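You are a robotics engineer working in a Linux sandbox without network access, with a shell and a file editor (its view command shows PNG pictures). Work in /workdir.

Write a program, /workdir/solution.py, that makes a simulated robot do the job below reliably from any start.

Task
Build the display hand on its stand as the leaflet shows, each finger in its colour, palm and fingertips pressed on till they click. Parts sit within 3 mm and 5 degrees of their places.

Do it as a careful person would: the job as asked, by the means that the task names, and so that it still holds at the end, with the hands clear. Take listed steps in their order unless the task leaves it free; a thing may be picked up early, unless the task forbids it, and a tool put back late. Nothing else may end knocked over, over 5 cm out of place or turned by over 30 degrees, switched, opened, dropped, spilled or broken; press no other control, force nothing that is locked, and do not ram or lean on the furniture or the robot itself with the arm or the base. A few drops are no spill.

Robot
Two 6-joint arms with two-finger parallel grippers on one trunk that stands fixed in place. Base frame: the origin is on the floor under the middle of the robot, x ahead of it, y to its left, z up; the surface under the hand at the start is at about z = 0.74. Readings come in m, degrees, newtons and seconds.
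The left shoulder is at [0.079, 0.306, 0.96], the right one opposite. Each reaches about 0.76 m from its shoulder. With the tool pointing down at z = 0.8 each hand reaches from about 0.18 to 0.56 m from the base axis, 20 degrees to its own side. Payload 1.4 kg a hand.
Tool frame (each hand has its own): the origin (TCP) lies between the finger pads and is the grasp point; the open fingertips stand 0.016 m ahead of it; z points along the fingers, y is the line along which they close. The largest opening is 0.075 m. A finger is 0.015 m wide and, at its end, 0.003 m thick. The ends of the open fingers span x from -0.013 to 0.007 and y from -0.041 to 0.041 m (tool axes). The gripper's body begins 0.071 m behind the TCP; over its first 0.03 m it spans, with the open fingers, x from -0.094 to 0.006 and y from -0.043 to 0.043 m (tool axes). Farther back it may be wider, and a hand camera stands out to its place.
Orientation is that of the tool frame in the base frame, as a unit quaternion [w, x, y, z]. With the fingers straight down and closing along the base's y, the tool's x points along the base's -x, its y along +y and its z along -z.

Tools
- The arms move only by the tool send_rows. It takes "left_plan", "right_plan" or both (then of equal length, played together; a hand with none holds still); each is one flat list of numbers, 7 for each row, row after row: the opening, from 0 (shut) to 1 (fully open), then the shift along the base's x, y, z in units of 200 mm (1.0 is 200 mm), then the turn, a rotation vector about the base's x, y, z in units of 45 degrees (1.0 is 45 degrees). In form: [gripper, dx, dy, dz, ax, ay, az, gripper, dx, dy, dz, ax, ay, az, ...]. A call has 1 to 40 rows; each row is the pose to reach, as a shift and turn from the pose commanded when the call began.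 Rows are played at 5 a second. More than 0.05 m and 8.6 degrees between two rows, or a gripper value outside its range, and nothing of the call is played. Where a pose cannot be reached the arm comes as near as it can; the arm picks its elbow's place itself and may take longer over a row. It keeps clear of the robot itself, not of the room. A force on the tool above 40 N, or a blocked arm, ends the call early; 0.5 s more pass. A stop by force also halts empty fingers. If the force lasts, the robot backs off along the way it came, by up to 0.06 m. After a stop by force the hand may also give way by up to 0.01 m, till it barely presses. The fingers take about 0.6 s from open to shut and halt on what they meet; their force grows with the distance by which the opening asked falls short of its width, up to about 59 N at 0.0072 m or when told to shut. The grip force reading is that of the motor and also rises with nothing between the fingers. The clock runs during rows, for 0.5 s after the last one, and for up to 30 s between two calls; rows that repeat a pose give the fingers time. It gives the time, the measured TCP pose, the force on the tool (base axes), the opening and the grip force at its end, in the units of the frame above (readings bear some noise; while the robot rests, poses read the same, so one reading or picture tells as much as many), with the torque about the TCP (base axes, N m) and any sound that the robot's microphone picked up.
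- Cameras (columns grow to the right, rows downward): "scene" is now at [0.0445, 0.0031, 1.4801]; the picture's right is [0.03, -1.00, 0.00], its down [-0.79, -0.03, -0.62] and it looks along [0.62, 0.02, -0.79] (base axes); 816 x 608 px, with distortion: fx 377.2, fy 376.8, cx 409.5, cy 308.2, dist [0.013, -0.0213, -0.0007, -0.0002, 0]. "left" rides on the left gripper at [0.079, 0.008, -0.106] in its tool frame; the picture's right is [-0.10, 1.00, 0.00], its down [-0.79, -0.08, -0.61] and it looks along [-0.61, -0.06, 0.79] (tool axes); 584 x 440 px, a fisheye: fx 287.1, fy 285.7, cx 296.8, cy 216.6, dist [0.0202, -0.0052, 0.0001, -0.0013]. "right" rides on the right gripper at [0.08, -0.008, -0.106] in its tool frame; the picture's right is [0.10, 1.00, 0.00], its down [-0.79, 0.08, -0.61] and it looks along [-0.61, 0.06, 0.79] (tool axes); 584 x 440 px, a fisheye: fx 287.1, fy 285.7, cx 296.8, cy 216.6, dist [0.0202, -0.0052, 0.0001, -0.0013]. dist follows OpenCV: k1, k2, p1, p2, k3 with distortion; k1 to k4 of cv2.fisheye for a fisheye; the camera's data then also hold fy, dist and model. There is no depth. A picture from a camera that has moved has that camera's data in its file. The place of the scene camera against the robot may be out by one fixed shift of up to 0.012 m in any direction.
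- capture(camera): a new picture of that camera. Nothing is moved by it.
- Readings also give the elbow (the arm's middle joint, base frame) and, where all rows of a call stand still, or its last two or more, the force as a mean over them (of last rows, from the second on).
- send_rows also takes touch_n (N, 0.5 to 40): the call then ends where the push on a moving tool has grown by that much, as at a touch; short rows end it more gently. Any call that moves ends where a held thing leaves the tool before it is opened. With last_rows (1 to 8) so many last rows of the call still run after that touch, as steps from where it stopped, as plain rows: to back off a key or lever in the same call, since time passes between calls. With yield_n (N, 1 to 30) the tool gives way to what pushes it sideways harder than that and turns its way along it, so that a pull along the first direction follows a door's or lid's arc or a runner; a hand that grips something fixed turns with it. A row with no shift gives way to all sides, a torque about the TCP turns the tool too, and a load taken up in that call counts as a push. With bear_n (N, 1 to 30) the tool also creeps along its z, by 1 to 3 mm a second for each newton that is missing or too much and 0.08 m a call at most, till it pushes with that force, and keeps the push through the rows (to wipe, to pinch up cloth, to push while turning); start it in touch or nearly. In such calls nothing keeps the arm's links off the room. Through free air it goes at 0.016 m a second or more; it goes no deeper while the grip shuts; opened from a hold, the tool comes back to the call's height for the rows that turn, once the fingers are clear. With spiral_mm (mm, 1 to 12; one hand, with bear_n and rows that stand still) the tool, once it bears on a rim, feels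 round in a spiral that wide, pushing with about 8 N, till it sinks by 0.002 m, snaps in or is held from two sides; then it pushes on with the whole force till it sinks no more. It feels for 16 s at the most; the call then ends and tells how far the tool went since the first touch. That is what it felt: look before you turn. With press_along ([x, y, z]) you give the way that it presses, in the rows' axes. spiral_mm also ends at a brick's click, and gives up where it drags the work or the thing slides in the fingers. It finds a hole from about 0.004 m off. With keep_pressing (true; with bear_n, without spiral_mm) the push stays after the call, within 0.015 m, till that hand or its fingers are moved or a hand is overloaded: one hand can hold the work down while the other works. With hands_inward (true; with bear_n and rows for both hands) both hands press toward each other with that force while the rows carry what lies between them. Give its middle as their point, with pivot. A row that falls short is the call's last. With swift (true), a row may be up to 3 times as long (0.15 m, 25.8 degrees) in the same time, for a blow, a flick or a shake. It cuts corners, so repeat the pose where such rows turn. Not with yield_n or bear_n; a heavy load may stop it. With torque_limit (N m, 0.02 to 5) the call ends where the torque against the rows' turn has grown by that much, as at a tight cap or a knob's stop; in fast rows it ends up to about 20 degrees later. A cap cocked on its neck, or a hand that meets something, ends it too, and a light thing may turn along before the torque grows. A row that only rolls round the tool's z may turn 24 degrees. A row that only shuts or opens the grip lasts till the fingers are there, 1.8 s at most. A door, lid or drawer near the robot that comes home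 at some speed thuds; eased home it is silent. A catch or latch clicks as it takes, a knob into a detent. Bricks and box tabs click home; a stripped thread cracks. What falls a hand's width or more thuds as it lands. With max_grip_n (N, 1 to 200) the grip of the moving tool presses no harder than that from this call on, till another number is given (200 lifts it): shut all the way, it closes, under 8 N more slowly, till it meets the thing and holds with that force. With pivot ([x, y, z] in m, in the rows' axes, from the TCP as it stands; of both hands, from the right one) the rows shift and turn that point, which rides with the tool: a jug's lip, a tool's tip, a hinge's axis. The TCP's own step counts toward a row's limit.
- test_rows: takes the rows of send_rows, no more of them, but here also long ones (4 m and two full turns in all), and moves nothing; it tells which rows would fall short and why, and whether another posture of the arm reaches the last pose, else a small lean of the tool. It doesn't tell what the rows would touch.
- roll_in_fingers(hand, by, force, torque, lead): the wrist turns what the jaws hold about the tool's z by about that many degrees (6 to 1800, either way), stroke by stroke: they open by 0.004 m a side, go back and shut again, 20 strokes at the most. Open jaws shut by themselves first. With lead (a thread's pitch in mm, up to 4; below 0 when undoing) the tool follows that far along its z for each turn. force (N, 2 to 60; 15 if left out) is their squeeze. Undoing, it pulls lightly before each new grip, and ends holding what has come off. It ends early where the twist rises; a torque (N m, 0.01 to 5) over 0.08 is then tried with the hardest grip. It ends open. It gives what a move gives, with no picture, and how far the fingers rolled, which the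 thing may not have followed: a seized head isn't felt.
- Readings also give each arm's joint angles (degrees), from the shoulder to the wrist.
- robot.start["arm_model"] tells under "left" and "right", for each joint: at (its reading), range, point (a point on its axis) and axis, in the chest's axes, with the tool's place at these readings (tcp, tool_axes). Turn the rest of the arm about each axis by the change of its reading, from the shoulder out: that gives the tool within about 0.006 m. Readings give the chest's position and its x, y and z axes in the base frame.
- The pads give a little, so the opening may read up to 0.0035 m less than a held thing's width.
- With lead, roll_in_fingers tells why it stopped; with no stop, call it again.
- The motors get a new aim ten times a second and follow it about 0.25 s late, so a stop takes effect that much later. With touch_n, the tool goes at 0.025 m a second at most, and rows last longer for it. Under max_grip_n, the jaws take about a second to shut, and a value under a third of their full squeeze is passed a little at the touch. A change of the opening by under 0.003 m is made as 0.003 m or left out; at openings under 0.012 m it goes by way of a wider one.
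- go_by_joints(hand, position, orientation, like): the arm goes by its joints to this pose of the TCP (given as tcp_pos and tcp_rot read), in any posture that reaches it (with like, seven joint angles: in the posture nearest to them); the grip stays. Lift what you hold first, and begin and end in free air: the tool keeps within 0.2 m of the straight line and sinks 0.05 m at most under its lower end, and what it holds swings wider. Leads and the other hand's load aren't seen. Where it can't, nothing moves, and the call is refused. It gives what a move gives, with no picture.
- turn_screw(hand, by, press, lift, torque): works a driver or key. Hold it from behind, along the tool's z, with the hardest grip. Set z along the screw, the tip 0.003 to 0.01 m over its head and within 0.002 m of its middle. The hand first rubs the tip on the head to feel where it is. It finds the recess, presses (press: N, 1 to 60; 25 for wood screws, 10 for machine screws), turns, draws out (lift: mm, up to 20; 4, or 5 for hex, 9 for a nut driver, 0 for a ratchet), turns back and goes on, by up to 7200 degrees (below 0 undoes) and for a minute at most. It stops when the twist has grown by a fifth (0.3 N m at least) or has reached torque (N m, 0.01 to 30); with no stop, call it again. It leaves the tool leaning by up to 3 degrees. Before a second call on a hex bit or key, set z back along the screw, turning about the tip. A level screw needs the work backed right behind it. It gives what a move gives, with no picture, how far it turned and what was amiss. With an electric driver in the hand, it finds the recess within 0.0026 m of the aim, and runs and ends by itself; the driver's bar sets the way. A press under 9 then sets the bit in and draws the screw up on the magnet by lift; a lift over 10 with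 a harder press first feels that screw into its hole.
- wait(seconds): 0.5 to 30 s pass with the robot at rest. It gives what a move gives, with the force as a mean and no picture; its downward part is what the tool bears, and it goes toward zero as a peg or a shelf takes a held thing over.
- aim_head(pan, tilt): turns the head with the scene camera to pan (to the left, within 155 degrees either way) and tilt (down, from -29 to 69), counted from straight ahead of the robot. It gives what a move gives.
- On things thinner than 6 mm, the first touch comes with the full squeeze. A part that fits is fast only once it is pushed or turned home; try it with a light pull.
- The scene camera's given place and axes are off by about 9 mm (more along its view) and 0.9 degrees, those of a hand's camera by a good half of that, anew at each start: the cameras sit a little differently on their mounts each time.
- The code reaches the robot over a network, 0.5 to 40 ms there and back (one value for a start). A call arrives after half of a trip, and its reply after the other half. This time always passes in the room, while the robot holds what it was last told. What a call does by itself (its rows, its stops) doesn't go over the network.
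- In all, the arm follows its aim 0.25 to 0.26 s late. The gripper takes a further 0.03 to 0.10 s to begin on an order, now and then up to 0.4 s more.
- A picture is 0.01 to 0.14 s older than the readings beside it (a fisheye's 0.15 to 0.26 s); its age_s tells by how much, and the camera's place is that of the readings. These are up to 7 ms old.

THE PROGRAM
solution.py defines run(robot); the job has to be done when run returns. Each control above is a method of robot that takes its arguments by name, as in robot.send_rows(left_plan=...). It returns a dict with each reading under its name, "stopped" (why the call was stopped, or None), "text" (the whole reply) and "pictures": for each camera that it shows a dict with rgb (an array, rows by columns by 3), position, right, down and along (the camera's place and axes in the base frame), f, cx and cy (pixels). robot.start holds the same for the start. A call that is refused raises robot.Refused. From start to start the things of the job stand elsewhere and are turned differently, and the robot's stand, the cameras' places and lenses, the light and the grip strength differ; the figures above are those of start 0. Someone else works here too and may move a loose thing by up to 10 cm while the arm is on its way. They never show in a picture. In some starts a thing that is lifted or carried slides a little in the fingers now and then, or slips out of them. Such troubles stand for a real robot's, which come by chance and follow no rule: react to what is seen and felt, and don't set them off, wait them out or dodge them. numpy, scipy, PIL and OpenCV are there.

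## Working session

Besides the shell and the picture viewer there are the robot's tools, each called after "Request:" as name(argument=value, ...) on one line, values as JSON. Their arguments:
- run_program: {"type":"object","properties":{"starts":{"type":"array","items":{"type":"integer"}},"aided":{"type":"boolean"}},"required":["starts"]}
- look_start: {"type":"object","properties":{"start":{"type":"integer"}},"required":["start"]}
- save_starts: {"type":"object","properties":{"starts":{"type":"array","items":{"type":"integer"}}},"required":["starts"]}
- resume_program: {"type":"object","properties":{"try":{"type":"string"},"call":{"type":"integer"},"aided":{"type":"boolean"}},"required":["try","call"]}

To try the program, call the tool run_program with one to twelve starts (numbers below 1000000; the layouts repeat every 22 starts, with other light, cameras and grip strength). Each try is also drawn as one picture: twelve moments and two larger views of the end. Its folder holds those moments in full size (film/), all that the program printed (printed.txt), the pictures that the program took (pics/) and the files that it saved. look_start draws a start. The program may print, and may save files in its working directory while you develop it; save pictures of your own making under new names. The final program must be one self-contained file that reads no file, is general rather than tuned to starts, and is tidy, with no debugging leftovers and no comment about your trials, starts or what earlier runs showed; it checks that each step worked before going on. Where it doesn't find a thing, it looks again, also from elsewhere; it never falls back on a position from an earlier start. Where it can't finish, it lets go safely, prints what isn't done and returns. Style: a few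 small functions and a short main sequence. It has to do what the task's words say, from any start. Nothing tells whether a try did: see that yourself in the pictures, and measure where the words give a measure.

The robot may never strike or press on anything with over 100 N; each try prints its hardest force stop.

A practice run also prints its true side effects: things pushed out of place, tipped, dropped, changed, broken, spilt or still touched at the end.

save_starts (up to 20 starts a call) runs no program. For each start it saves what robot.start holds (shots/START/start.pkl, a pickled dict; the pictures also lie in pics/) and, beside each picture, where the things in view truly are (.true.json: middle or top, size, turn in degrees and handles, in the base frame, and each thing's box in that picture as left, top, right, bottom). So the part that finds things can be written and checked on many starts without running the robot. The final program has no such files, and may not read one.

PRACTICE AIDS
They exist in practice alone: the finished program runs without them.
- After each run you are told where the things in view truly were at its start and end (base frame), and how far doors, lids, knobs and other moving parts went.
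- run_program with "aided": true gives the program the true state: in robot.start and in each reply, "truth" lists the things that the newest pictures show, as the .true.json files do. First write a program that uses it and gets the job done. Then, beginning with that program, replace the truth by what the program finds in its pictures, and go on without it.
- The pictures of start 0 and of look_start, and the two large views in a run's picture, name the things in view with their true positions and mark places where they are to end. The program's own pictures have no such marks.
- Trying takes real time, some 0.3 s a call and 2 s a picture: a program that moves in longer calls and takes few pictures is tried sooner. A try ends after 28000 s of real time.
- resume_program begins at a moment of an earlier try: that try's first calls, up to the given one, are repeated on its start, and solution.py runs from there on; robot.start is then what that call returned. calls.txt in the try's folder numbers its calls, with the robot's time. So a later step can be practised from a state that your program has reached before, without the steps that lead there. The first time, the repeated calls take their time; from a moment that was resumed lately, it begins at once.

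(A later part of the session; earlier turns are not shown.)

```bash
cd /workdir && sed -n 1,330p src/b_see.py
```

```text
# ---------------------------------------------------------------- pictures

WOOD = np.array([215.0, 160, 115])
GAMMA = 1.4
# colour: (range of hue, least saturation, how far outside the true outline its edge shows in px)
COLOURS = {"red": ((-12, 15), 0.68, 0), "orange": ((15, 30), 0.74, 0), "yellow": ((30, 52), 0.72, 0),
           "green": ((75, 135), 0.45, 0), "teal": ((155, 187), 0.45, -0.2), "blue": ((190, 222), 0.45, -0.22),
           "purple": ((255, 335), 0.38, 0), "white": (None, None, -0.1), "dark": (None, None, -0.15)}


def white_balance(rgb):
    """The gains that give the table's wood its standard colour."""
    pixels = rgb[::3, ::3].reshape(-1, 3) + 1.0
    r, g, b = pixels.T
    wood = (r > 90) & (r > 1.08 * g) & (g > 1.02 * b) & (r < 1.9 * g) & (r < 3.2 * b) & (r > 1.3 * b) & (r < 254)
    return (WOOD / np.median(pixels[wood], 0) if wood.sum() > 500 else np.ones(3)).astype(np.float32)


def sample(image, uv):
    uv = uv.astype(np.float32)
    return cv2.remap(image, uv[..., 0], uv[..., 1], cv2.INTER_LINEAR, borderMode=cv2.BORDER_REPLICATE)


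class Picture:
    """One picture with its lens. Points are given in the camera's axes."""

    def __init__(self, shot, gain):
        self.fisheye, self.k = shot["model"] == "fisheye", np.array(shot["dist"], float)
        self.focal, self.centre = np.array([shot["f"], shot["fy"]]), np.array([shot["cx"], shot["cy"]])
        self.size = np.array(shot["rgb"].shape[1::-1])
        self.rgb = shot["rgb"] * gain / np.float32(255)
        self.linear = self.rgb ** np.float32(GAMMA)
        self.hsv = cv2.split(cv2.cvtColor(cv2.GaussianBlur(self.rgb, (0, 0), 0.7), cv2.COLOR_RGB2HSV))
        self.masks = {}

    def pixels(self, X):
        k = self.k
        if self.fisheye:
            r = np.hypot(X[..., 0], X[..., 1]) + 1e-12
            angle = np.arctan2(r, X[..., 2])
            a = np.minimum(angle ** 2, 1.8)
            scale = angle * (1 + a * (k[0] + a * (k[1] + a * (k[2] + a * k[3])))) / r
            return X[..., :2] * scale[..., None] * self.focal + self.centre
        m = X[..., :2] / X[..., 2:]
        a = np.minimum((m * m).sum(-1, keepdims=True), 2.2)
        skew = 2 * m * (m @ k[[3, 2]])[..., None] + a * k[[3, 2]]
        return (m * (1 + a * (k[0] + a * (k[1] + a * k[4]))) + skew) * self.focal + self.centre

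    def rays(self, uv):
        m = (uv - self.centre) / self.focal
        for _ in range(5):
            r = np.linalg.norm(m, axis=-1, keepdims=True) + 1e-12
            ray = np.concatenate([m / r * np.sin(r), np.cos(r)] if self.fisheye else [m, np.ones_like(r)], -1)
            m = m + (uv - self.pixels(ray)) / self.focal
        return unit(ray)

    def slopes(self, X, normals):
        """How far the pixels of X move along their normals for each twist of the thing."""
        moved = self.pixels(X + 1e-5 * np.eye(3)[:, None]) - self.pixels(X)
        g = (moved * normals).sum(-1).T / 1e-5
        return np.hstack([g, np.cross(X, g)])

    def shows(self, uv):
        inside = ((uv > 5) & (uv < self.size - 6)).all(-1)
        return inside & (np.linalg.norm(uv - self.centre, axis=-1) < (290 if self.fisheye else np.inf))

    def mask(self, colour, lax=False):
        """Where a colour shows; if lax, also where it may show in shade or sheen."""
        if (colour, lax) not in self.masks:
            hue, saturation, value = self.hsv
            if colour == "dark":
                mask = (value < 0.45) & (saturation * value < 0.16)
            elif colour == "white":
                mask = (value > 0.42 - 0.12 * lax) * np.clip((0.42 - saturation) / 0.14, 0, 1)
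            elif colour == "wood":
                mask = (hue > 12) & (hue < 42) & (saturation > 0.25) & (saturation < 0.72) & (value > 0.35)
            else:
                (low, high), least, _ = COLOURS[colour]
                wider, paler, darkest = (6, 0.05, 0.12) if high < 60 else (25, 0.25, 0.06)
                mask = (hue - low + wider * lax) % 360 < high - low + 2 * wider * lax
                mask = mask & (saturation > least - paler * lax) & (value > darkest) | (value < 0.08) & (lax and colour == "blue")
            self.masks[colour, lax] = mask.astype(np.float32)
        return self.masks[colour, lax]

    def blobs(self, colour):
        """The middle and the area of each patch of a colour."""
        mask = cv2.morphologyEx(self.mask(colour), cv2.MORPH_CLOSE, np.ones((3, 3)))
        outlines = cv2.findContours(mask.astype(np.uint8), cv2.RETR_LIST, cv2.CHAIN_APPROX_NONE)[0]
        moments = [cv2.moments(o) for o in outlines if cv2.contourArea(o, True) < -10]
        return [(np.array([m["m10"], m["m01"]]) / m["m00"], m["m00"]) for m in moments]

    def outline(self, corners):
        """Points along the outline of a convex piece, their pixels and their outward normals."""
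        ahead = unit(corners.mean(0))
        depth = corners @ ahead
        if depth.min() < 0.005 or ahead[2] < 0.3:
            return np.zeros((0, 3)), np.zeros((0, 2)), np.zeros((0, 2))
        right = unit(np.array([ahead[2], 0, -ahead[0]]))
        flat = corners @ np.array([right, np.cross(ahead, right)]).T / depth[:, None] * self.focal[0]
        start = cv2.convexHull(flat.astype(np.float32), returnPoints=False)[:, 0]
        end = np.roll(start, -1)
        run = np.r_[0, np.cumsum(np.linalg.norm(flat[end] - flat[start], axis=1) + 1e-9)]
        count = int(np.clip(run[-1] / 2.5, 20, 200))
        at = np.interp((np.arange(count) + 0.5) / count * run[-1], run, np.arange(len(run)))
        first, last = corners[start[at.astype(int)]], corners[end[at.astype(int)]]
        return self.along(first + (last - first) * (at % 1)[:, None], last - first)

    def along(self, X, tangents):
        uv = self.pixels(X)
        return X, uv, unit(self.pixels(X + 1e-4 * unit(tangents)) - uv)[:, ::-1] * (1, -1)

    def match(self, colour, uv, normals, reach):
        """The shift at which an outline best holds a colour and has none of it outside, and how well."""
        step = max(1, reach / 14)
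        shifts = np.mgrid[-reach:reach + 0.1:step, -reach:reach + 0.1:step].reshape(2, -1).T
        band = np.clip(np.ptp(uv, axis=0).max() / 12, 1.5, 3 + step) * normals
        at, masks = uv + shifts[:, None], (self.mask(colour), self.mask(colour, lax=True))
        scores = np.maximum(*((sample(mask, at - band) - sample(mask, at + band)).mean(1) for mask in masks))
        near = scores >= scores.max() - 0.03
        near &= np.linalg.norm(shifts - shifts[scores.argmax()], axis=1) <= 3 * step
        return scores.max(), shifts[near].mean(0)

    def edges(self, colour, uv, normals, reach):
        """How far out along each normal the edge of a colour lies; nan where there is none."""
        t = np.arange(-reach - 2, reach + 2.01, 0.5)
        line = uv[:, None] + normals[:, None] * t[:, None]
        profile, member = sample(self.linear, line), sample(self.mask(colour), line)
        inner = (profile * member[..., None]).sum((0, 1)) / (member.sum() + 1e-9)
        outer = profile[:, -2:].mean(1)
        contrast = unit(inner + 1e-9) * (colour != "dark") - outer / np.sqrt((outer ** 2).sum(1, keepdims=True) + 0.01)
        level = (profile * unit(contrast + 1e-9)[:, None]).sum(2)
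        fall = cv2.filter2D(level, -1, np.array([[1, 2, 2, 0, -2, -2, -1]]) / 5)[:, 3:-3]
        crests = fall[:, 1:-1] * (fall[:, 1:-1] >= np.maximum(fall[:, :-2], fall[:, 2:]))
        k = (crests * (1 - 0.4 * (t[4:-4] / (reach + 0.5)) ** 2)).argmax(1) + 1
        rows = np.arange(len(k))
        before, peak, after = fall[rows, k - 1], fall[rows, k], fall[rows, k + 1]
        offset = t[k + 3] + np.clip((before - after) / np.minimum(before - 2 * peak + after, -1e-9) / 4, -0.5, 0.5)
        held = sample(self.mask(colour, lax=True), uv[:, None] + normals[:, None] * (offset[:, None] - (2, 3))[..., None]).max(1)
        sound = (crests[rows, k - 1] > 0.02) & (held > 0.4)
        return np.where(sound, offset - COLOURS[colour][2], np.nan)


# ---------------------------------------------------------------- the filter

class Belief:
    """Mean and covariance of the small corrections to all poses and to the arms' models."""

    def __init__(self):
        self.x, self.P = np.zeros(0), np.zeros((0, 0))

    def block(self, spread):
        first = len(self.x)
        self.x, self.P = np.pad(self.x, (0, len(spread))), np.pad(self.P, (0, len(spread)))
        self.fade(slice(first, len(self.x)), 0, spread)
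        return slice(first, len(self.x))

    def state(self):
        return self.x.copy(), self.P.copy()

    def fade(self, block, keep, spread):
        """Keeps a share of what is known of a block and adds noise to it."""
        self.x[block] *= keep
        self.P[block] *= keep
        self.P[:, block] *= keep
        self.P[block, block] += np.diag(np.square(spread))

    def fuse(self, prior, H, b):
        """One Gauss-Newton step from a prior, with evidence H, b linearised at the present mean."""
        x, P = prior
        used = np.flatnonzero(np.diag(H))
        H = H[np.ix_(used, used)]
        gain = np.linalg.solve(np.eye(len(used)) + H @ P[np.ix_(used, used)], H @ P[used])
        P = P - P[:, used] @ gain
        self.P = (P + P.T) / 2
        self.x = x + self.P[:, used] @ (b[used] + H @ (self.x - x)[used])


class Node:
    """A frame that rides on a parent, or on the room; the filter corrects it about a pivot."""

    def __init__(self, belief):
        self.belief, self.block = belief, belief.block(np.zeros(6))
        self.parent, self.pivot, self.rest = None, np.eye(4), np.eye(4)

    def put(self, parent, T, spread, pivot=None):
        """Sets the frame anew in its parent's axes; spread is in mm and degrees."""
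        self.parent, self.pivot = parent, frame(T[:3, 3] if pivot is None else pivot)
        self.rest = inverse(self.pivot) @ T
        self.loosen(spread, keep=0)

    def loosen(self, spread, keep=1):
        self.belief.fade(self.block, keep, np.multiply(spread, [MM] * 3 + [DEG] * 3))

    def local(self):
        x = self.belief.x[self.block]
        return self.pivot @ frame(x[:3], turn(*x[3:])) @ self.rest

    def pose(self):
        return self.parent.pose() @ self.local() if self.parent else self.local()

    def twists(self):
        """The frame's twist in the room for each of the filter's corrections."""
        J = self.parent.twists() if self.parent else np.zeros((6, len(self.belief.x)))
        pivot = self.pivot @ frame(self.belief.x[self.block][:3])
        J[:, self.block] = adjoint(self.parent.pose() @ pivot if self.parent else pivot)
        return J


class ArmModel:
    """Where a tool truly is: its readings corrected for the base, joint offsets, flex, play and a passing rest."""
    FLEX = np.radians([0, 0.04, 0.02, 0.5, 0.7, 0])
    REST = np.radians([0.08, 0.06, 0.06, 0.12, 0.12, 0.15])

    def __init__(self, belief, hand, q):
        self.belief, self.hand, self.q, self.sides = belief, hand, q, np.zeros(6)
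        self.base = belief.block([10 * MM] * 3 + [1 * DEG] * 2)
        self.errors = belief.block(np.r_[[2 * DEG] * 6, np.radians([0, 0.08, 0.1, 0.3, 0.5, 0.5]), [0.15 * DEG] * 6, self.REST])
        self.moved_to(q)

    def moved_to(self, q):
        keep = 0.9 * np.exp(-np.linalg.norm(q - self.q) / 0.4)
        self.belief.fade(slice(self.errors.stop - 6, self.errors.stop), keep, self.REST * np.sqrt(1 - keep ** 2))
        self.q, self.torque, self.sides = q, gravity_torque(self.hand, q), self.sides_at(q)

    def came_from(self, q):
        """Notes the way by which the joints made the last stretch to their readings."""
        now, self.q = self.q, q
        self.q, self.sides = now, self.sides_at(now)

    def sides_at(self, q):
        """On which side of its play each joint lies: where gravity holds it, else behind its last motion."""
        trailing = np.clip(self.sides - (q - self.q) / (0.15 * DEG), -1, 1)
        return np.clip(trailing + gravity_torque(self.hand, q) / 0.08, -1, 1)

    def slack(self, torque, sides):
        offset, flex, play, rest = self.belief.x[self.errors].reshape(4, 6)
        return offset + (self.FLEX + flex) * torque + play * sides + rest

    def footing(self):
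        x, at = self.belief.x[self.base], shoulder(self.hand)
        return frame(at + x[:3], turn(*x[3:])) @ frame(-at)

    def pose(self):
        return self.footing() @ forward(self.hand, self.q + self.slack(self.torque, self.sides))[0]

    def twists(self):
        _, points, axes = forward(self.hand, self.q + self.slack(self.torque, self.sides))
        joints = adjoint(self.footing()) @ np.hstack([np.cross(points, axes), axes]).T
        J = np.zeros((6, len(self.belief.x)))
        J[:, self.base] = adjoint(frame(apply(self.footing(), shoulder(self.hand))))[:, :5]
        J[:, self.errors] = np.hstack([joints, joints * self.torque, joints * self.sides, joints])
        return J

    def solids(self, width, from_hand):
        """The arm's pieces and their poses; from its own hand camera only the gripper shows."""
        T, points, _ = forward(self.hand, self.q + self.slack(self.torque, self.sides))
        placed = [(solid, T @ frame([0, side * width / 2, 0])) for side in (1, -1) for solid in FINGER_SOLIDS[side]]
        placed += [(solid, T) for solid in GRIPPER_SOLIDS[:1 if from_hand else None]]
        for link, a, b in zip([] if from_hand else LINK_SOLIDS, points[1:], points[2:]):
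            placed.append((link, frame(a, turn(z=heading(b - a)) @ turn(y=np.arccos(unit(b - a)[2])))))
        return [(solid, self.footing() @ T) for solid, T in placed]

    def readings_for(self, T, exact=True):
        """The joint readings at which the tool is truly at T; None beyond the arm's length."""
        q = joints_for(self.hand, inverse(self.footing()) @ T)
        if q is None or not exact:
            return None if q is None else q - self.slack(0, 0)
        torque = gravity_torque(self.hand, q)
        return q - self.slack(torque, self.sides_at(q - self.slack(torque, self.sides)))


class Thing(Node):
    """A part of the kit. Its frame lies under its middle, with z up as it stands in the finished hand."""

    def __init__(self, belief, name, colour, solids):
        super().__init__(belief)
        self.name, self.colour, self.solids = name, colour, solids
        self.skin = np.vstack([solid.skin() for solid in solids])
        self.radius, self.height = solids[0].corners[:, 1].max(), solids[0].corners[:, 2].max()
        self.round, self.weight = len(solids) == 1, PALM_WEIGHT * (name == "palm")
        self.known = self.lost = False
        self.may_lie, self.may_have_toppled, self.failures = colour == "blue", False, []

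    def middle(self):
        return apply(self.pose(), self.solids[0].middle)

    def bearer(self):
        """The stand for a fitted part, else the thing itself."""
        return self.parent.bearer() if isinstance(self.parent, Thing) else self

    def lies(self):
        return bool(abs(self.pose()[2, 2]) < 0.5)

    def resting_poses(self):
        """The ways it can lie on the table with its middle over the origin."""
        yaws = np.arange(0, 360, 15 if self.round else 6) * DEG
        turns = [np.eye(3)] if self.round else [turn(z=yaw) for yaw in yaws]
        if self.round and self.may_lie:
            turns += [turn(z=yaw) @ turn(y=np.pi / 2) for yaw in yaws]
        middle, corners = self.solids[0].middle, self.solids[0].corners
        return [frame(np.r_[-(R @ middle)[:2], TABLE - (corners @ R[2]).min()], R) for R in turns]

    def stop_poses(self):
        """The ways to set it down between two grips: upright, or lying if it lies now."""
        poses = self.resting_poses()
        return poses[:1] + poses[1::3] * self.lies() if self.round else poses[::5]

    def unsettle(self, mm):
        """Allows for its having slid by some mm: on the table, on its pin or between the fingers."""
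        if self.parent is None:
            spins = min(mm * 0.04 / self.solids[0].reach, 10) * (not self.round or self.lies())
            self.loosen([mm, mm, 0, 0, 0, spins])
        elif isinstance(self.parent, Thing):
            self.loosen(np.multiply(mm, [0.1, 0.1, 1, 0.1, 0.1, 0 if self.round else 0.5]))
        else:
            self.loosen(np.multiply(mm, [1, 0.1, 1, 0.2, 2, 0.2] if self.round else [1, 0.1, 1, 0.7, 2, 0.7]))

    def lay(self, T, spread=10):
        """Takes it to rest on the table at about T."""
        self.put(None, T, [0, 0, 0.1, 0, 0, 0], apply(T, self.solids[0].middle))
        self.unsettle(spread)
        self.known, self.lost, self.may_have_toppled = True, False, self.round and self.may_lie

    def drop(self):
        """Takes it to have fallen to somewhere on the table."""
        self.lay(frame(self.middle() * (1, 1, 0)) @ self.resting_poses()[0])
        self.lost = True
```

```bash
cd /workdir && sed -n 331,640p src/b_see.py
```

```text
class Sight:
    """Finds the things in one picture and corrects the filter by their outlines."""

    def __init__(self, world, picture, camera, screens):
        self.world, self.belief, self.things = world, world.belief, list(world.things.values())
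        self.picture, self.camera, self.screens = picture, camera, screens
        self.fits, self.expected = {}, set()

    def colour(self, thing):
        """Seen from below, a held fingertip lies in the gripper's shade."""
        shaded = thing.colour == "blue" and thing.parent is self.camera.parent and thing.middle()[2] > self.camera.pose()[2, 3]
        return "dark" if shaded else thing.colour

    def solids_in_view(self):
        view = inverse(self.camera.pose())
        placed = [(thing, view @ thing.pose()) for thing in self.things if thing.known and not thing.lost]
        return [(thing, solid, T) for thing, T in placed for solid in thing.solids] + [(None, *s) for s in self.screens]

    def contour(self, thing, T, solids):
        """The unhidden part of a thing's outline at T, and what share of the whole that is."""
        pieces = [(s, self.picture.outline(apply(T, s.corners))) for s in thing.solids if not s.shiny]
        X, uv, normals = (np.vstack(column) for column in zip(*(piece for _, piece in pieces)))
        owner = np.concatenate([np.full(len(piece[0]), thing.solids.index(s)) for s, piece in pieces])
        seen, outer = self.picture.shows(uv), np.ones(len(uv), bool)
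        if seen.any():
            rays, depth = self.picture.rays(uv + 2 * normals), np.linalg.norm(X, axis=1)
            for index, solid in enumerate(thing.solids if not thing.round else []):
                outer &= (owner == index) | np.isinf(solid.entered_at(inverse(T)[:3, 3], rays @ T[:3, :3]))
            nearest, alike = np.full(len(uv), np.inf), np.zeros(len(uv), bool)
            for other, solid, S in solids:
                middle = apply(S, solid.middle)
                if other is not thing and (middle @ middle - (rays @ middle).max() ** 2) < solid.reach ** 2:
                    entry = solid.entered_at(inverse(S)[:3, 3], rays @ S[:3, :3])
                    colour = "white" if solid.shiny else other.colour if other else "dark"
                    alike[entry < nearest], nearest = colour == self.colour(thing), np.minimum(nearest, entry)
            seen &= ~alike & (nearest > depth + 1 * MM)
        seen &= outer
        return X[seen], uv[seen], normals[seen], seen.sum() / max(outer.sum(), 1)

    def relative(self, thing):
        view = inverse(self.camera.pose())
        return view @ thing.pose(), adjoint(view) @ (thing.twists() - self.camera.twists())

    def sight_roughly(self, ignored):
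        """Looks for each thing, the largest first, as far around its place as the filter leaves open."""
        eye, found, solids = self.camera.pose()[:3, 3], [], self.solids_in_view()
        known = [thing for thing in self.things if thing.known and not thing.lost and thing not in ignored]
        for thing in sorted(known, key=lambda t: np.linalg.norm(t.middle() - eye) / t.solids[0].reach):
            T, J = self.relative(thing)
            X, uv, normals, share = self.contour(thing, T, solids)
            if share < 0.3 or len(uv) < 12 or np.linalg.norm(T[:3, 3]) > (0.55 if self.picture.fisheye else 2):
                continue
            if share > 0.7:
                self.expected.add(thing)
            G = self.picture.slopes(np.tile(X.mean(0), (2, 1)), np.eye(2)) @ J
            doubt = np.sqrt(np.linalg.eigvalsh(G @ self.belief.P @ G.T)[1])
            score, shift = self.picture.match(self.colour(thing), uv, normals, np.clip(3.5 * doubt, 2, 60))
            if score > (0.55 if doubt > 3 else 0.4) and (share > 0.55 or doubt < 3):
                found.append(thing)
                if doubt > 1:
                    weight = (1 + 0.015 * np.ptp(uv, axis=0).max()) ** -2
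                    self.belief.fuse((self.belief.x, self.belief.P), weight * G.T @ G, weight * G.T @ shift)
                    solids = self.solids_in_view()
        return found

    def evidence(self, colour, X, uv, normals, reach):
        """What the edges near an outline say of its twist, allowing for an unknown blur and shift; and their fit."""
        offsets = self.picture.edges(colour, uv, normals, reach)
        trust = np.where((apply(self.camera.pose(), X)[:, 2] < TABLE + 3 * MM) & (colour == "dark"), 0.2, 1)
        weights = trust * np.nan_to_num(1 / (1 + (offsets / (0.4 * reach)) ** 2) ** 2)
        A = np.hstack([self.picture.slopes(X, normals), normals, np.ones((len(X), 1))])
        weighted = A.T * weights / 0.5 ** 2
        H, b = weighted @ A + np.diag([0] * 6 + [0.2 ** -2] * 3), weighted @ np.nan_to_num(offsets)
        K = H[:6, 6:] @ np.linalg.inv(H[6:, 6:])
        return H[:6, :6] - K @ H[6:, :6], b[:6] - K @ b[6:], weights.sum() / trust.sum()

    def sight_closely(self, things, prior, reaches=(5, 3, 2, 2)):
        for reach in reaches:
            H, b, solids, self.fits = np.zeros_like(prior[1]), np.zeros_like(prior[0]), self.solids_in_view(), {}
            for thing in things:
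                T, J = self.relative(thing)
                X, uv, normals, _ = self.contour(thing, T, solids)
                if len(uv) >= 10:
                    Ht, bt, self.fits[thing] = self.evidence(self.colour(thing), X, uv, normals, reach)
                    H, b = H + J.T @ Ht @ J, b + J.T @ bt
            self.belief.fuse(prior, H, b)

    def try_pose(self, thing, T, solids):
        """Slides and spins a pose on the table till its outline lies on the picture's edges."""
        view = inverse(self.camera.pose())
        for reach in (4, 3, 2, 2):
            X, uv, normals, share = self.contour(thing, view @ T, solids)
            if share < 0.55 or len(uv) < 10:
                return 0, T
            H, b, fit = self.evidence(thing.colour, X, uv, normals, reach)
            pivot = frame(apply(T, thing.solids[0].middle))
            J = adjoint(view @ pivot)[:, [0, 1, 2, 5]]
            x = np.linalg.solve(J.T @ H @ J + np.diag([1e4, 1e4, 1e5, 30]), J.T @ b)
            T = pivot @ frame(x[:3], turn(z=x[3])) @ inverse(pivot) @ T
        return fit if sample(self.picture.mask("wood"), uv[None] + 4 * normals).mean() > 0.4 else 0, T

    def candidates(self, thing):
        """(fit, pose) for each patch of its colour that could be this thing on the table, and isn't the leaflet or a fitted part."""
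        camera, solids = self.camera.pose(), self.solids_in_view()
        rests, out = thing.resting_poses(), []
        elsewhere = self.world.cloud(*(other for other in self.things if other.parent is None or other.bearer() is thing)) - camera[:3, 3]
        for middle, area in self.picture.blobs(thing.colour):
            ray = camera[:3, :3] @ self.picture.rays(middle)
            span = (TABLE + thing.height / 2 - camera[2, 3]) / min(ray[2], -1e-3)
            spot, size = camera[:3, 3] + span * ray, thing.solids[0].reach / span * self.picture.focal[0]
            if not (0.25 < area / size ** 2 < 8 and 0.1 < spot[0] < 0.9 and abs(spot[1]) < 0.75):
                continue
            if np.linalg.norm(np.cross(elsewhere, ray), axis=1).min(initial=1) < 8 * MM:
                continue
            guesses = []
            for rest in rests:
                T = frame(np.r_[spot[:2], 0]) @ rest
                _, uv, normals, share = self.contour(thing, inverse(camera) @ T, [])
                if share > 0.55:
                    score, shift = self.picture.match(thing.colour, uv, normals, np.ceil(0.3 * size))
                    ray = camera[:3, :3] @ self.picture.rays(middle + shift)
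                    moved = camera[:3, 3] + (spot[2] - camera[2, 3]) / ray[2] * ray
                    guesses.append((score, frame(moved - spot) @ T))
            guesses = sorted((g for g in guesses if g[0] > 0.4), key=lambda g: -g[0])[:6]
            out += sorted((self.try_pose(thing, T, solids) for _, T in guesses), key=lambda c: -c[0])[:1]
        return out

    def recover(self, missing):
        """Gives patches that nothing explains to the missing things that they fit best."""
        offers = [(fit, thing, T) for thing in missing for fit, T in self.candidates(thing)
                  if fit > (0.8 if self.picture.fisheye and not thing.round else 0.55)]
        near = lambda thing, T: 0.1 * min(np.linalg.norm((thing.pose() - T)[:2, 3]), 0.2) / 0.2 * thing.known
        found = []
        for fit, thing, T in sorted(offers, key=lambda o: near(*o[1:]) - o[0]):
            spot = apply(T, thing.solids[0].middle)
            if thing.name == "stand" and thing.known:
                if np.linalg.norm(thing.middle() - spot) > 0.15:
                    continue
                T = T @ frame(R=turn(z=np.pi * (T[:3, 0] @ thing.pose()[:3, 0] < 0)))
            if thing not in found and all(np.linalg.norm(other.middle() - spot) > 0.75 * (other.radius + thing.radius)
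                                          for other in self.things if other.known and not other.lost and other.bearer() is not thing):
                T[2, 3] = TABLE - (thing.solids[0].corners @ T[2, :3]).min()
                thing.lay(T, 20)
                found.append(thing)
        return found

    def reconsider(self, thing):
        """Tries the other ways in which a round thing may lie."""
        spot, solids = frame(thing.middle() * (1, 1, 0)), self.solids_in_view()
        tried = [self.try_pose(thing, T, solids) for T in [thing.pose()] + [spot @ T for T in thing.resting_poses()[::3]]]
        scores = [fit - np.linalg.norm(apply(T, thing.solids[0].middle) - thing.middle()) / 0.05 for fit, T in tried]
        fit, T = tried[np.argmax(scores)]
        if fit > 0.6 and max(scores) > scores[0] + 0.1:
            thing.lay(T, 3)
        return fit > 0.6

    def sight_all(self, state, shifted=(), ignored=()):
        """Corrects the filter from a state, allowing for some things to have shifted; gives those that show."""
        self.belief.x, self.belief.P = state[0].copy(), state[1].copy()
        for thing in shifted:
            thing.unsettle(4)
        prior, found = self.belief.state(), self.sight_roughly(ignored)
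        self.sight_closely(found, prior)
        return found

    def misfits(self, least):
        return {thing for thing in self.things if self.fits.get(thing, thing not in self.expected) < least}

    def study(self):
        """Corrects the filter by all that shows, looks for what is missing, and tells how well each thing fits."""
        state = self.belief.state()
        found, doubtful = self.sight_all(state), self.misfits(0.45)
        if doubtful:
            bearers = {t.bearer() for t in doubtful} - {t.bearer() for t, fit in self.fits.items() if fit > 0.6}
            found = self.sight_all(state, doubtful | bearers)
            ignored = self.misfits(0.45) | self.misfits(0.6) & doubtful
            self.sight_all(state, doubtful - ignored | bearers & {t.bearer() for t in doubtful - ignored}, ignored)
        fits, again = self.fits, []
        for thing in self.things:
            if thing in self.expected and thing.parent is None:
                if thing in found and thing.may_have_toppled and fits.get(thing, 0) < 0.75 and self.reconsider(thing):
                    again.append(thing)
                thing.lost = thing not in [*fits, *again]
        again += self.recover([thing for thing in self.things if thing.lost or not thing.known])
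        for thing in found:
            thing.lost = False
        self.sight_closely(again, self.belief.state(), (3, 2))
        self.fits = {**fits, **self.fits}
        for thing in self.fits:
            thing.unsettle(0.1)
        return self.fits

    def upright_card(self):
        """Points over the leaflet, whose foot is the lower edge of a large white patch at the back."""
        mask = cv2.morphologyEx((self.picture.mask("white") > 0.5).astype(np.uint8), cv2.MORPH_CLOSE, np.ones((5, 5)))
        cv2.drawContours(mask, cv2.findContours(mask, cv2.RETR_EXTERNAL, cv2.CHAIN_APPROX_SIMPLE)[0], -1, 1, -1)
        mask = cv2.morphologyEx(mask, cv2.MORPH_OPEN, np.ones((61, 31)))
        camera = self.camera.pose()
        rays = self.picture.rays(np.argwhere(mask[:-1, ::4] > mask[1:, ::4])[:, ::-1] * (4.0, 1)) @ camera[:3, :3].T
        feet = camera[:3, 3] + rays * (TABLE - camera[2, 3]) / rays[:, 2:]
        feet = feet[(feet[:, 0] > 0.55) & (feet[:, 0] < 0.95) & (abs(feet[:, 1]) < 0.7)]
        return (feet[:, None] + np.arange(0, 0.26, 0.01)[:, None] * UP).reshape(-1, 3)

    def measure_mount(self, width):
        """Corrects a hand camera's place on its gripper by the outline of the two open fingers."""
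        at = np.arange(0.1, len(FINGER) - 1, 0.125)
        steps = np.diff(FINGER, axis=0)[at.astype(int)]
        points = (FINGER[at.astype(int)] + steps * (at % 1)[:, None]) * MM + (0, width / 2, 0)
        points, steps = np.vstack([points, points * (1, -1, 1)]), np.vstack([-steps, steps * (1, -1, 1)])
        prior, view = self.belief.state(), inverse(self.camera.local())
        X, _, normals = self.picture.along(apply(view, points), steps @ view[:3, :3].T)
        shifts = np.mgrid[-16:17:2, -16:17:2, -20:21:2].reshape(3, -1).T * MM
        uv = self.picture.pixels(X[::2] - (shifts @ view[:3, :3].T)[:, None])
        light = np.minimum(cv2.GaussianBlur(self.picture.hsv[2], (0, 0), 1.5), 0.6)
        scores = (sample(light, uv + 3 * normals[::2]) - sample(light, uv - 3 * normals[::2])).mean(1)
        self.belief.x[self.camera.block][:3] += shifts[(scores - 0.4 * np.linalg.norm(shifts, axis=1)).argmax()]
        for reach in (5, 3, 2, 2):
            view = inverse(self.camera.local())
            H, b, fit = self.evidence("dark", *self.picture.along(apply(view, points), steps @ view[:3, :3].T), reach)
            J = adjoint(inverse(self.camera.pose())) @ (self.camera.parent.twists() - self.camera.twists())
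            self.belief.fuse(prior, J.T @ H @ J, J.T @ b)
        return fit


def kit(belief):
    """All things of the job, by name."""
    things = [Thing(belief, "stand", "dark", STAND_SHAPE), Thing(belief, "cuff", "teal", CUFF_SHAPE),
              Thing(belief, "wrist ring", "dark", RING_SHAPE), Thing(belief, "palm", "white", PALM_SHAPE)]
    for colour, (_, _, lengths) in DIGITS.items():
        things += [Thing(belief, f"{kind} {colour} segment", colour, [bead(diameter, length, 2)])
                   for kind, diameter, length in zip(("long", "short"), (20.8, 19.05), lengths)]
    things += [Thing(belief, f"fingertip {n + 1}", "blue", TIP_SHAPE) for n in range(len(DIGITS))]
    return {thing.name: thing for thing in things}


def tool_reading(reading, hand):
    w, x, y, z = reading[hand + "_tcp_rot"]
    return frame(reading[hand + "_tcp_pos"], Rotation.from_quat([x, y, z, w]).as_matrix())


def joint_reading(reading, hand):
    """The joint angles, sharpened by the finer reading of the tool's position."""
    sign = -SIDE[hand]
    q = np.radians(np.delete(reading[hand + "_joint angles"], 2) - (0, 0, 0, 0, 90, 0)) * (sign, 1, 1, 1, sign, sign)
    T, points, axes = forward(hand, q)
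    J = np.cross(axes, T[:3, 3] - points).T
    return q + J.T @ np.linalg.solve(J @ J.T + 0.02 * np.eye(3), reading[hand + "_tcp_pos"] - T[:3, 3])


def camera_reading(shot):
    U, _, V = np.linalg.svd(np.array([shot["right"], shot["down"], shot["along"]]).T)
    return frame(shot["position"], U @ V)


class World:
    """All that is known of the things, the arms and the cameras."""

    def __init__(self, robot):
        self.robot, self.belief = robot, Belief()
        self.reading = start = robot.start
        shots = start["pictures"]
        self.things, self.fixtures = kit(self.belief), np.zeros((0, 3))
        self.gains = {name: white_balance(shot["rgb"]) for name, shot in shots.items()}
        self.cameras = {name: Node(self.belief) for name in shots}
        self.cameras["scene"].put(None, camera_reading(shots["scene"]), [10, 10, 10, 0.7, 0.7, 0.7])
        self.arms = {hand: ArmModel(self.belief, hand, joint_reading(start, hand)) for hand in SIDE}
        for hand, arm in self.arms.items():
            mount = inverse(tool_reading(start, hand)) @ camera_reading(shots[hand])
            self.cameras[hand].put(arm, mount, [5, 5, 5, 0.3, 0.3, 0.3])
            self.sight(hand, shots[hand]).measure_mount(start[hand + "_width"])

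    def take(self, reading):
        self.reading = reading
        for hand, arm in self.arms.items():
            q = joint_reading(reading, hand)
            if abs(q - arm.q).max() > 0.05 * DEG:
                arm.moved_to(q)

    def loose(self):
        """The parts that are still on the table."""
        return [thing for thing in self.things.values() if thing.parent is None and thing.name != "stand"]

    def cloud(self, *without):
        """Points all over the things that the arms have to keep clear of."""
        return np.vstack([self.fixtures] + [apply(t.pose(), t.skin) for t in self.things.values() if t.known and t not in without])

    def look(self, name):
        return self.sight(name).study()

    def sight(self, name, shot=None):
        shot = shot or self.robot.capture(camera=name)["pictures"][name]
        view = inverse(self.cameras[name].pose())
        screens = [(solid, view @ T) for hand, arm in self.arms.items() for solid, T in arm.solids(self.reading[hand + "_width"], hand == name)]
        return Sight(self, Picture(shot, self.gains[name]), self.cameras[name], screens)
```

```bash
cd /workdir && cp -r src src_v7 && cat src/*.py > solution.py && python3 -m py_compile solution.py && python3 -m pyflakes solution.py 2>&1 | head; grep -n "truth\|open(\|pickle" solution.py; wc solution.py; md5sum solution.py
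```

```text
python3.13: No module named pyflakes
 1686 10820 85924 solution.py
1f5e258519929c88b0bb3ddfc102699f  solution.py
```

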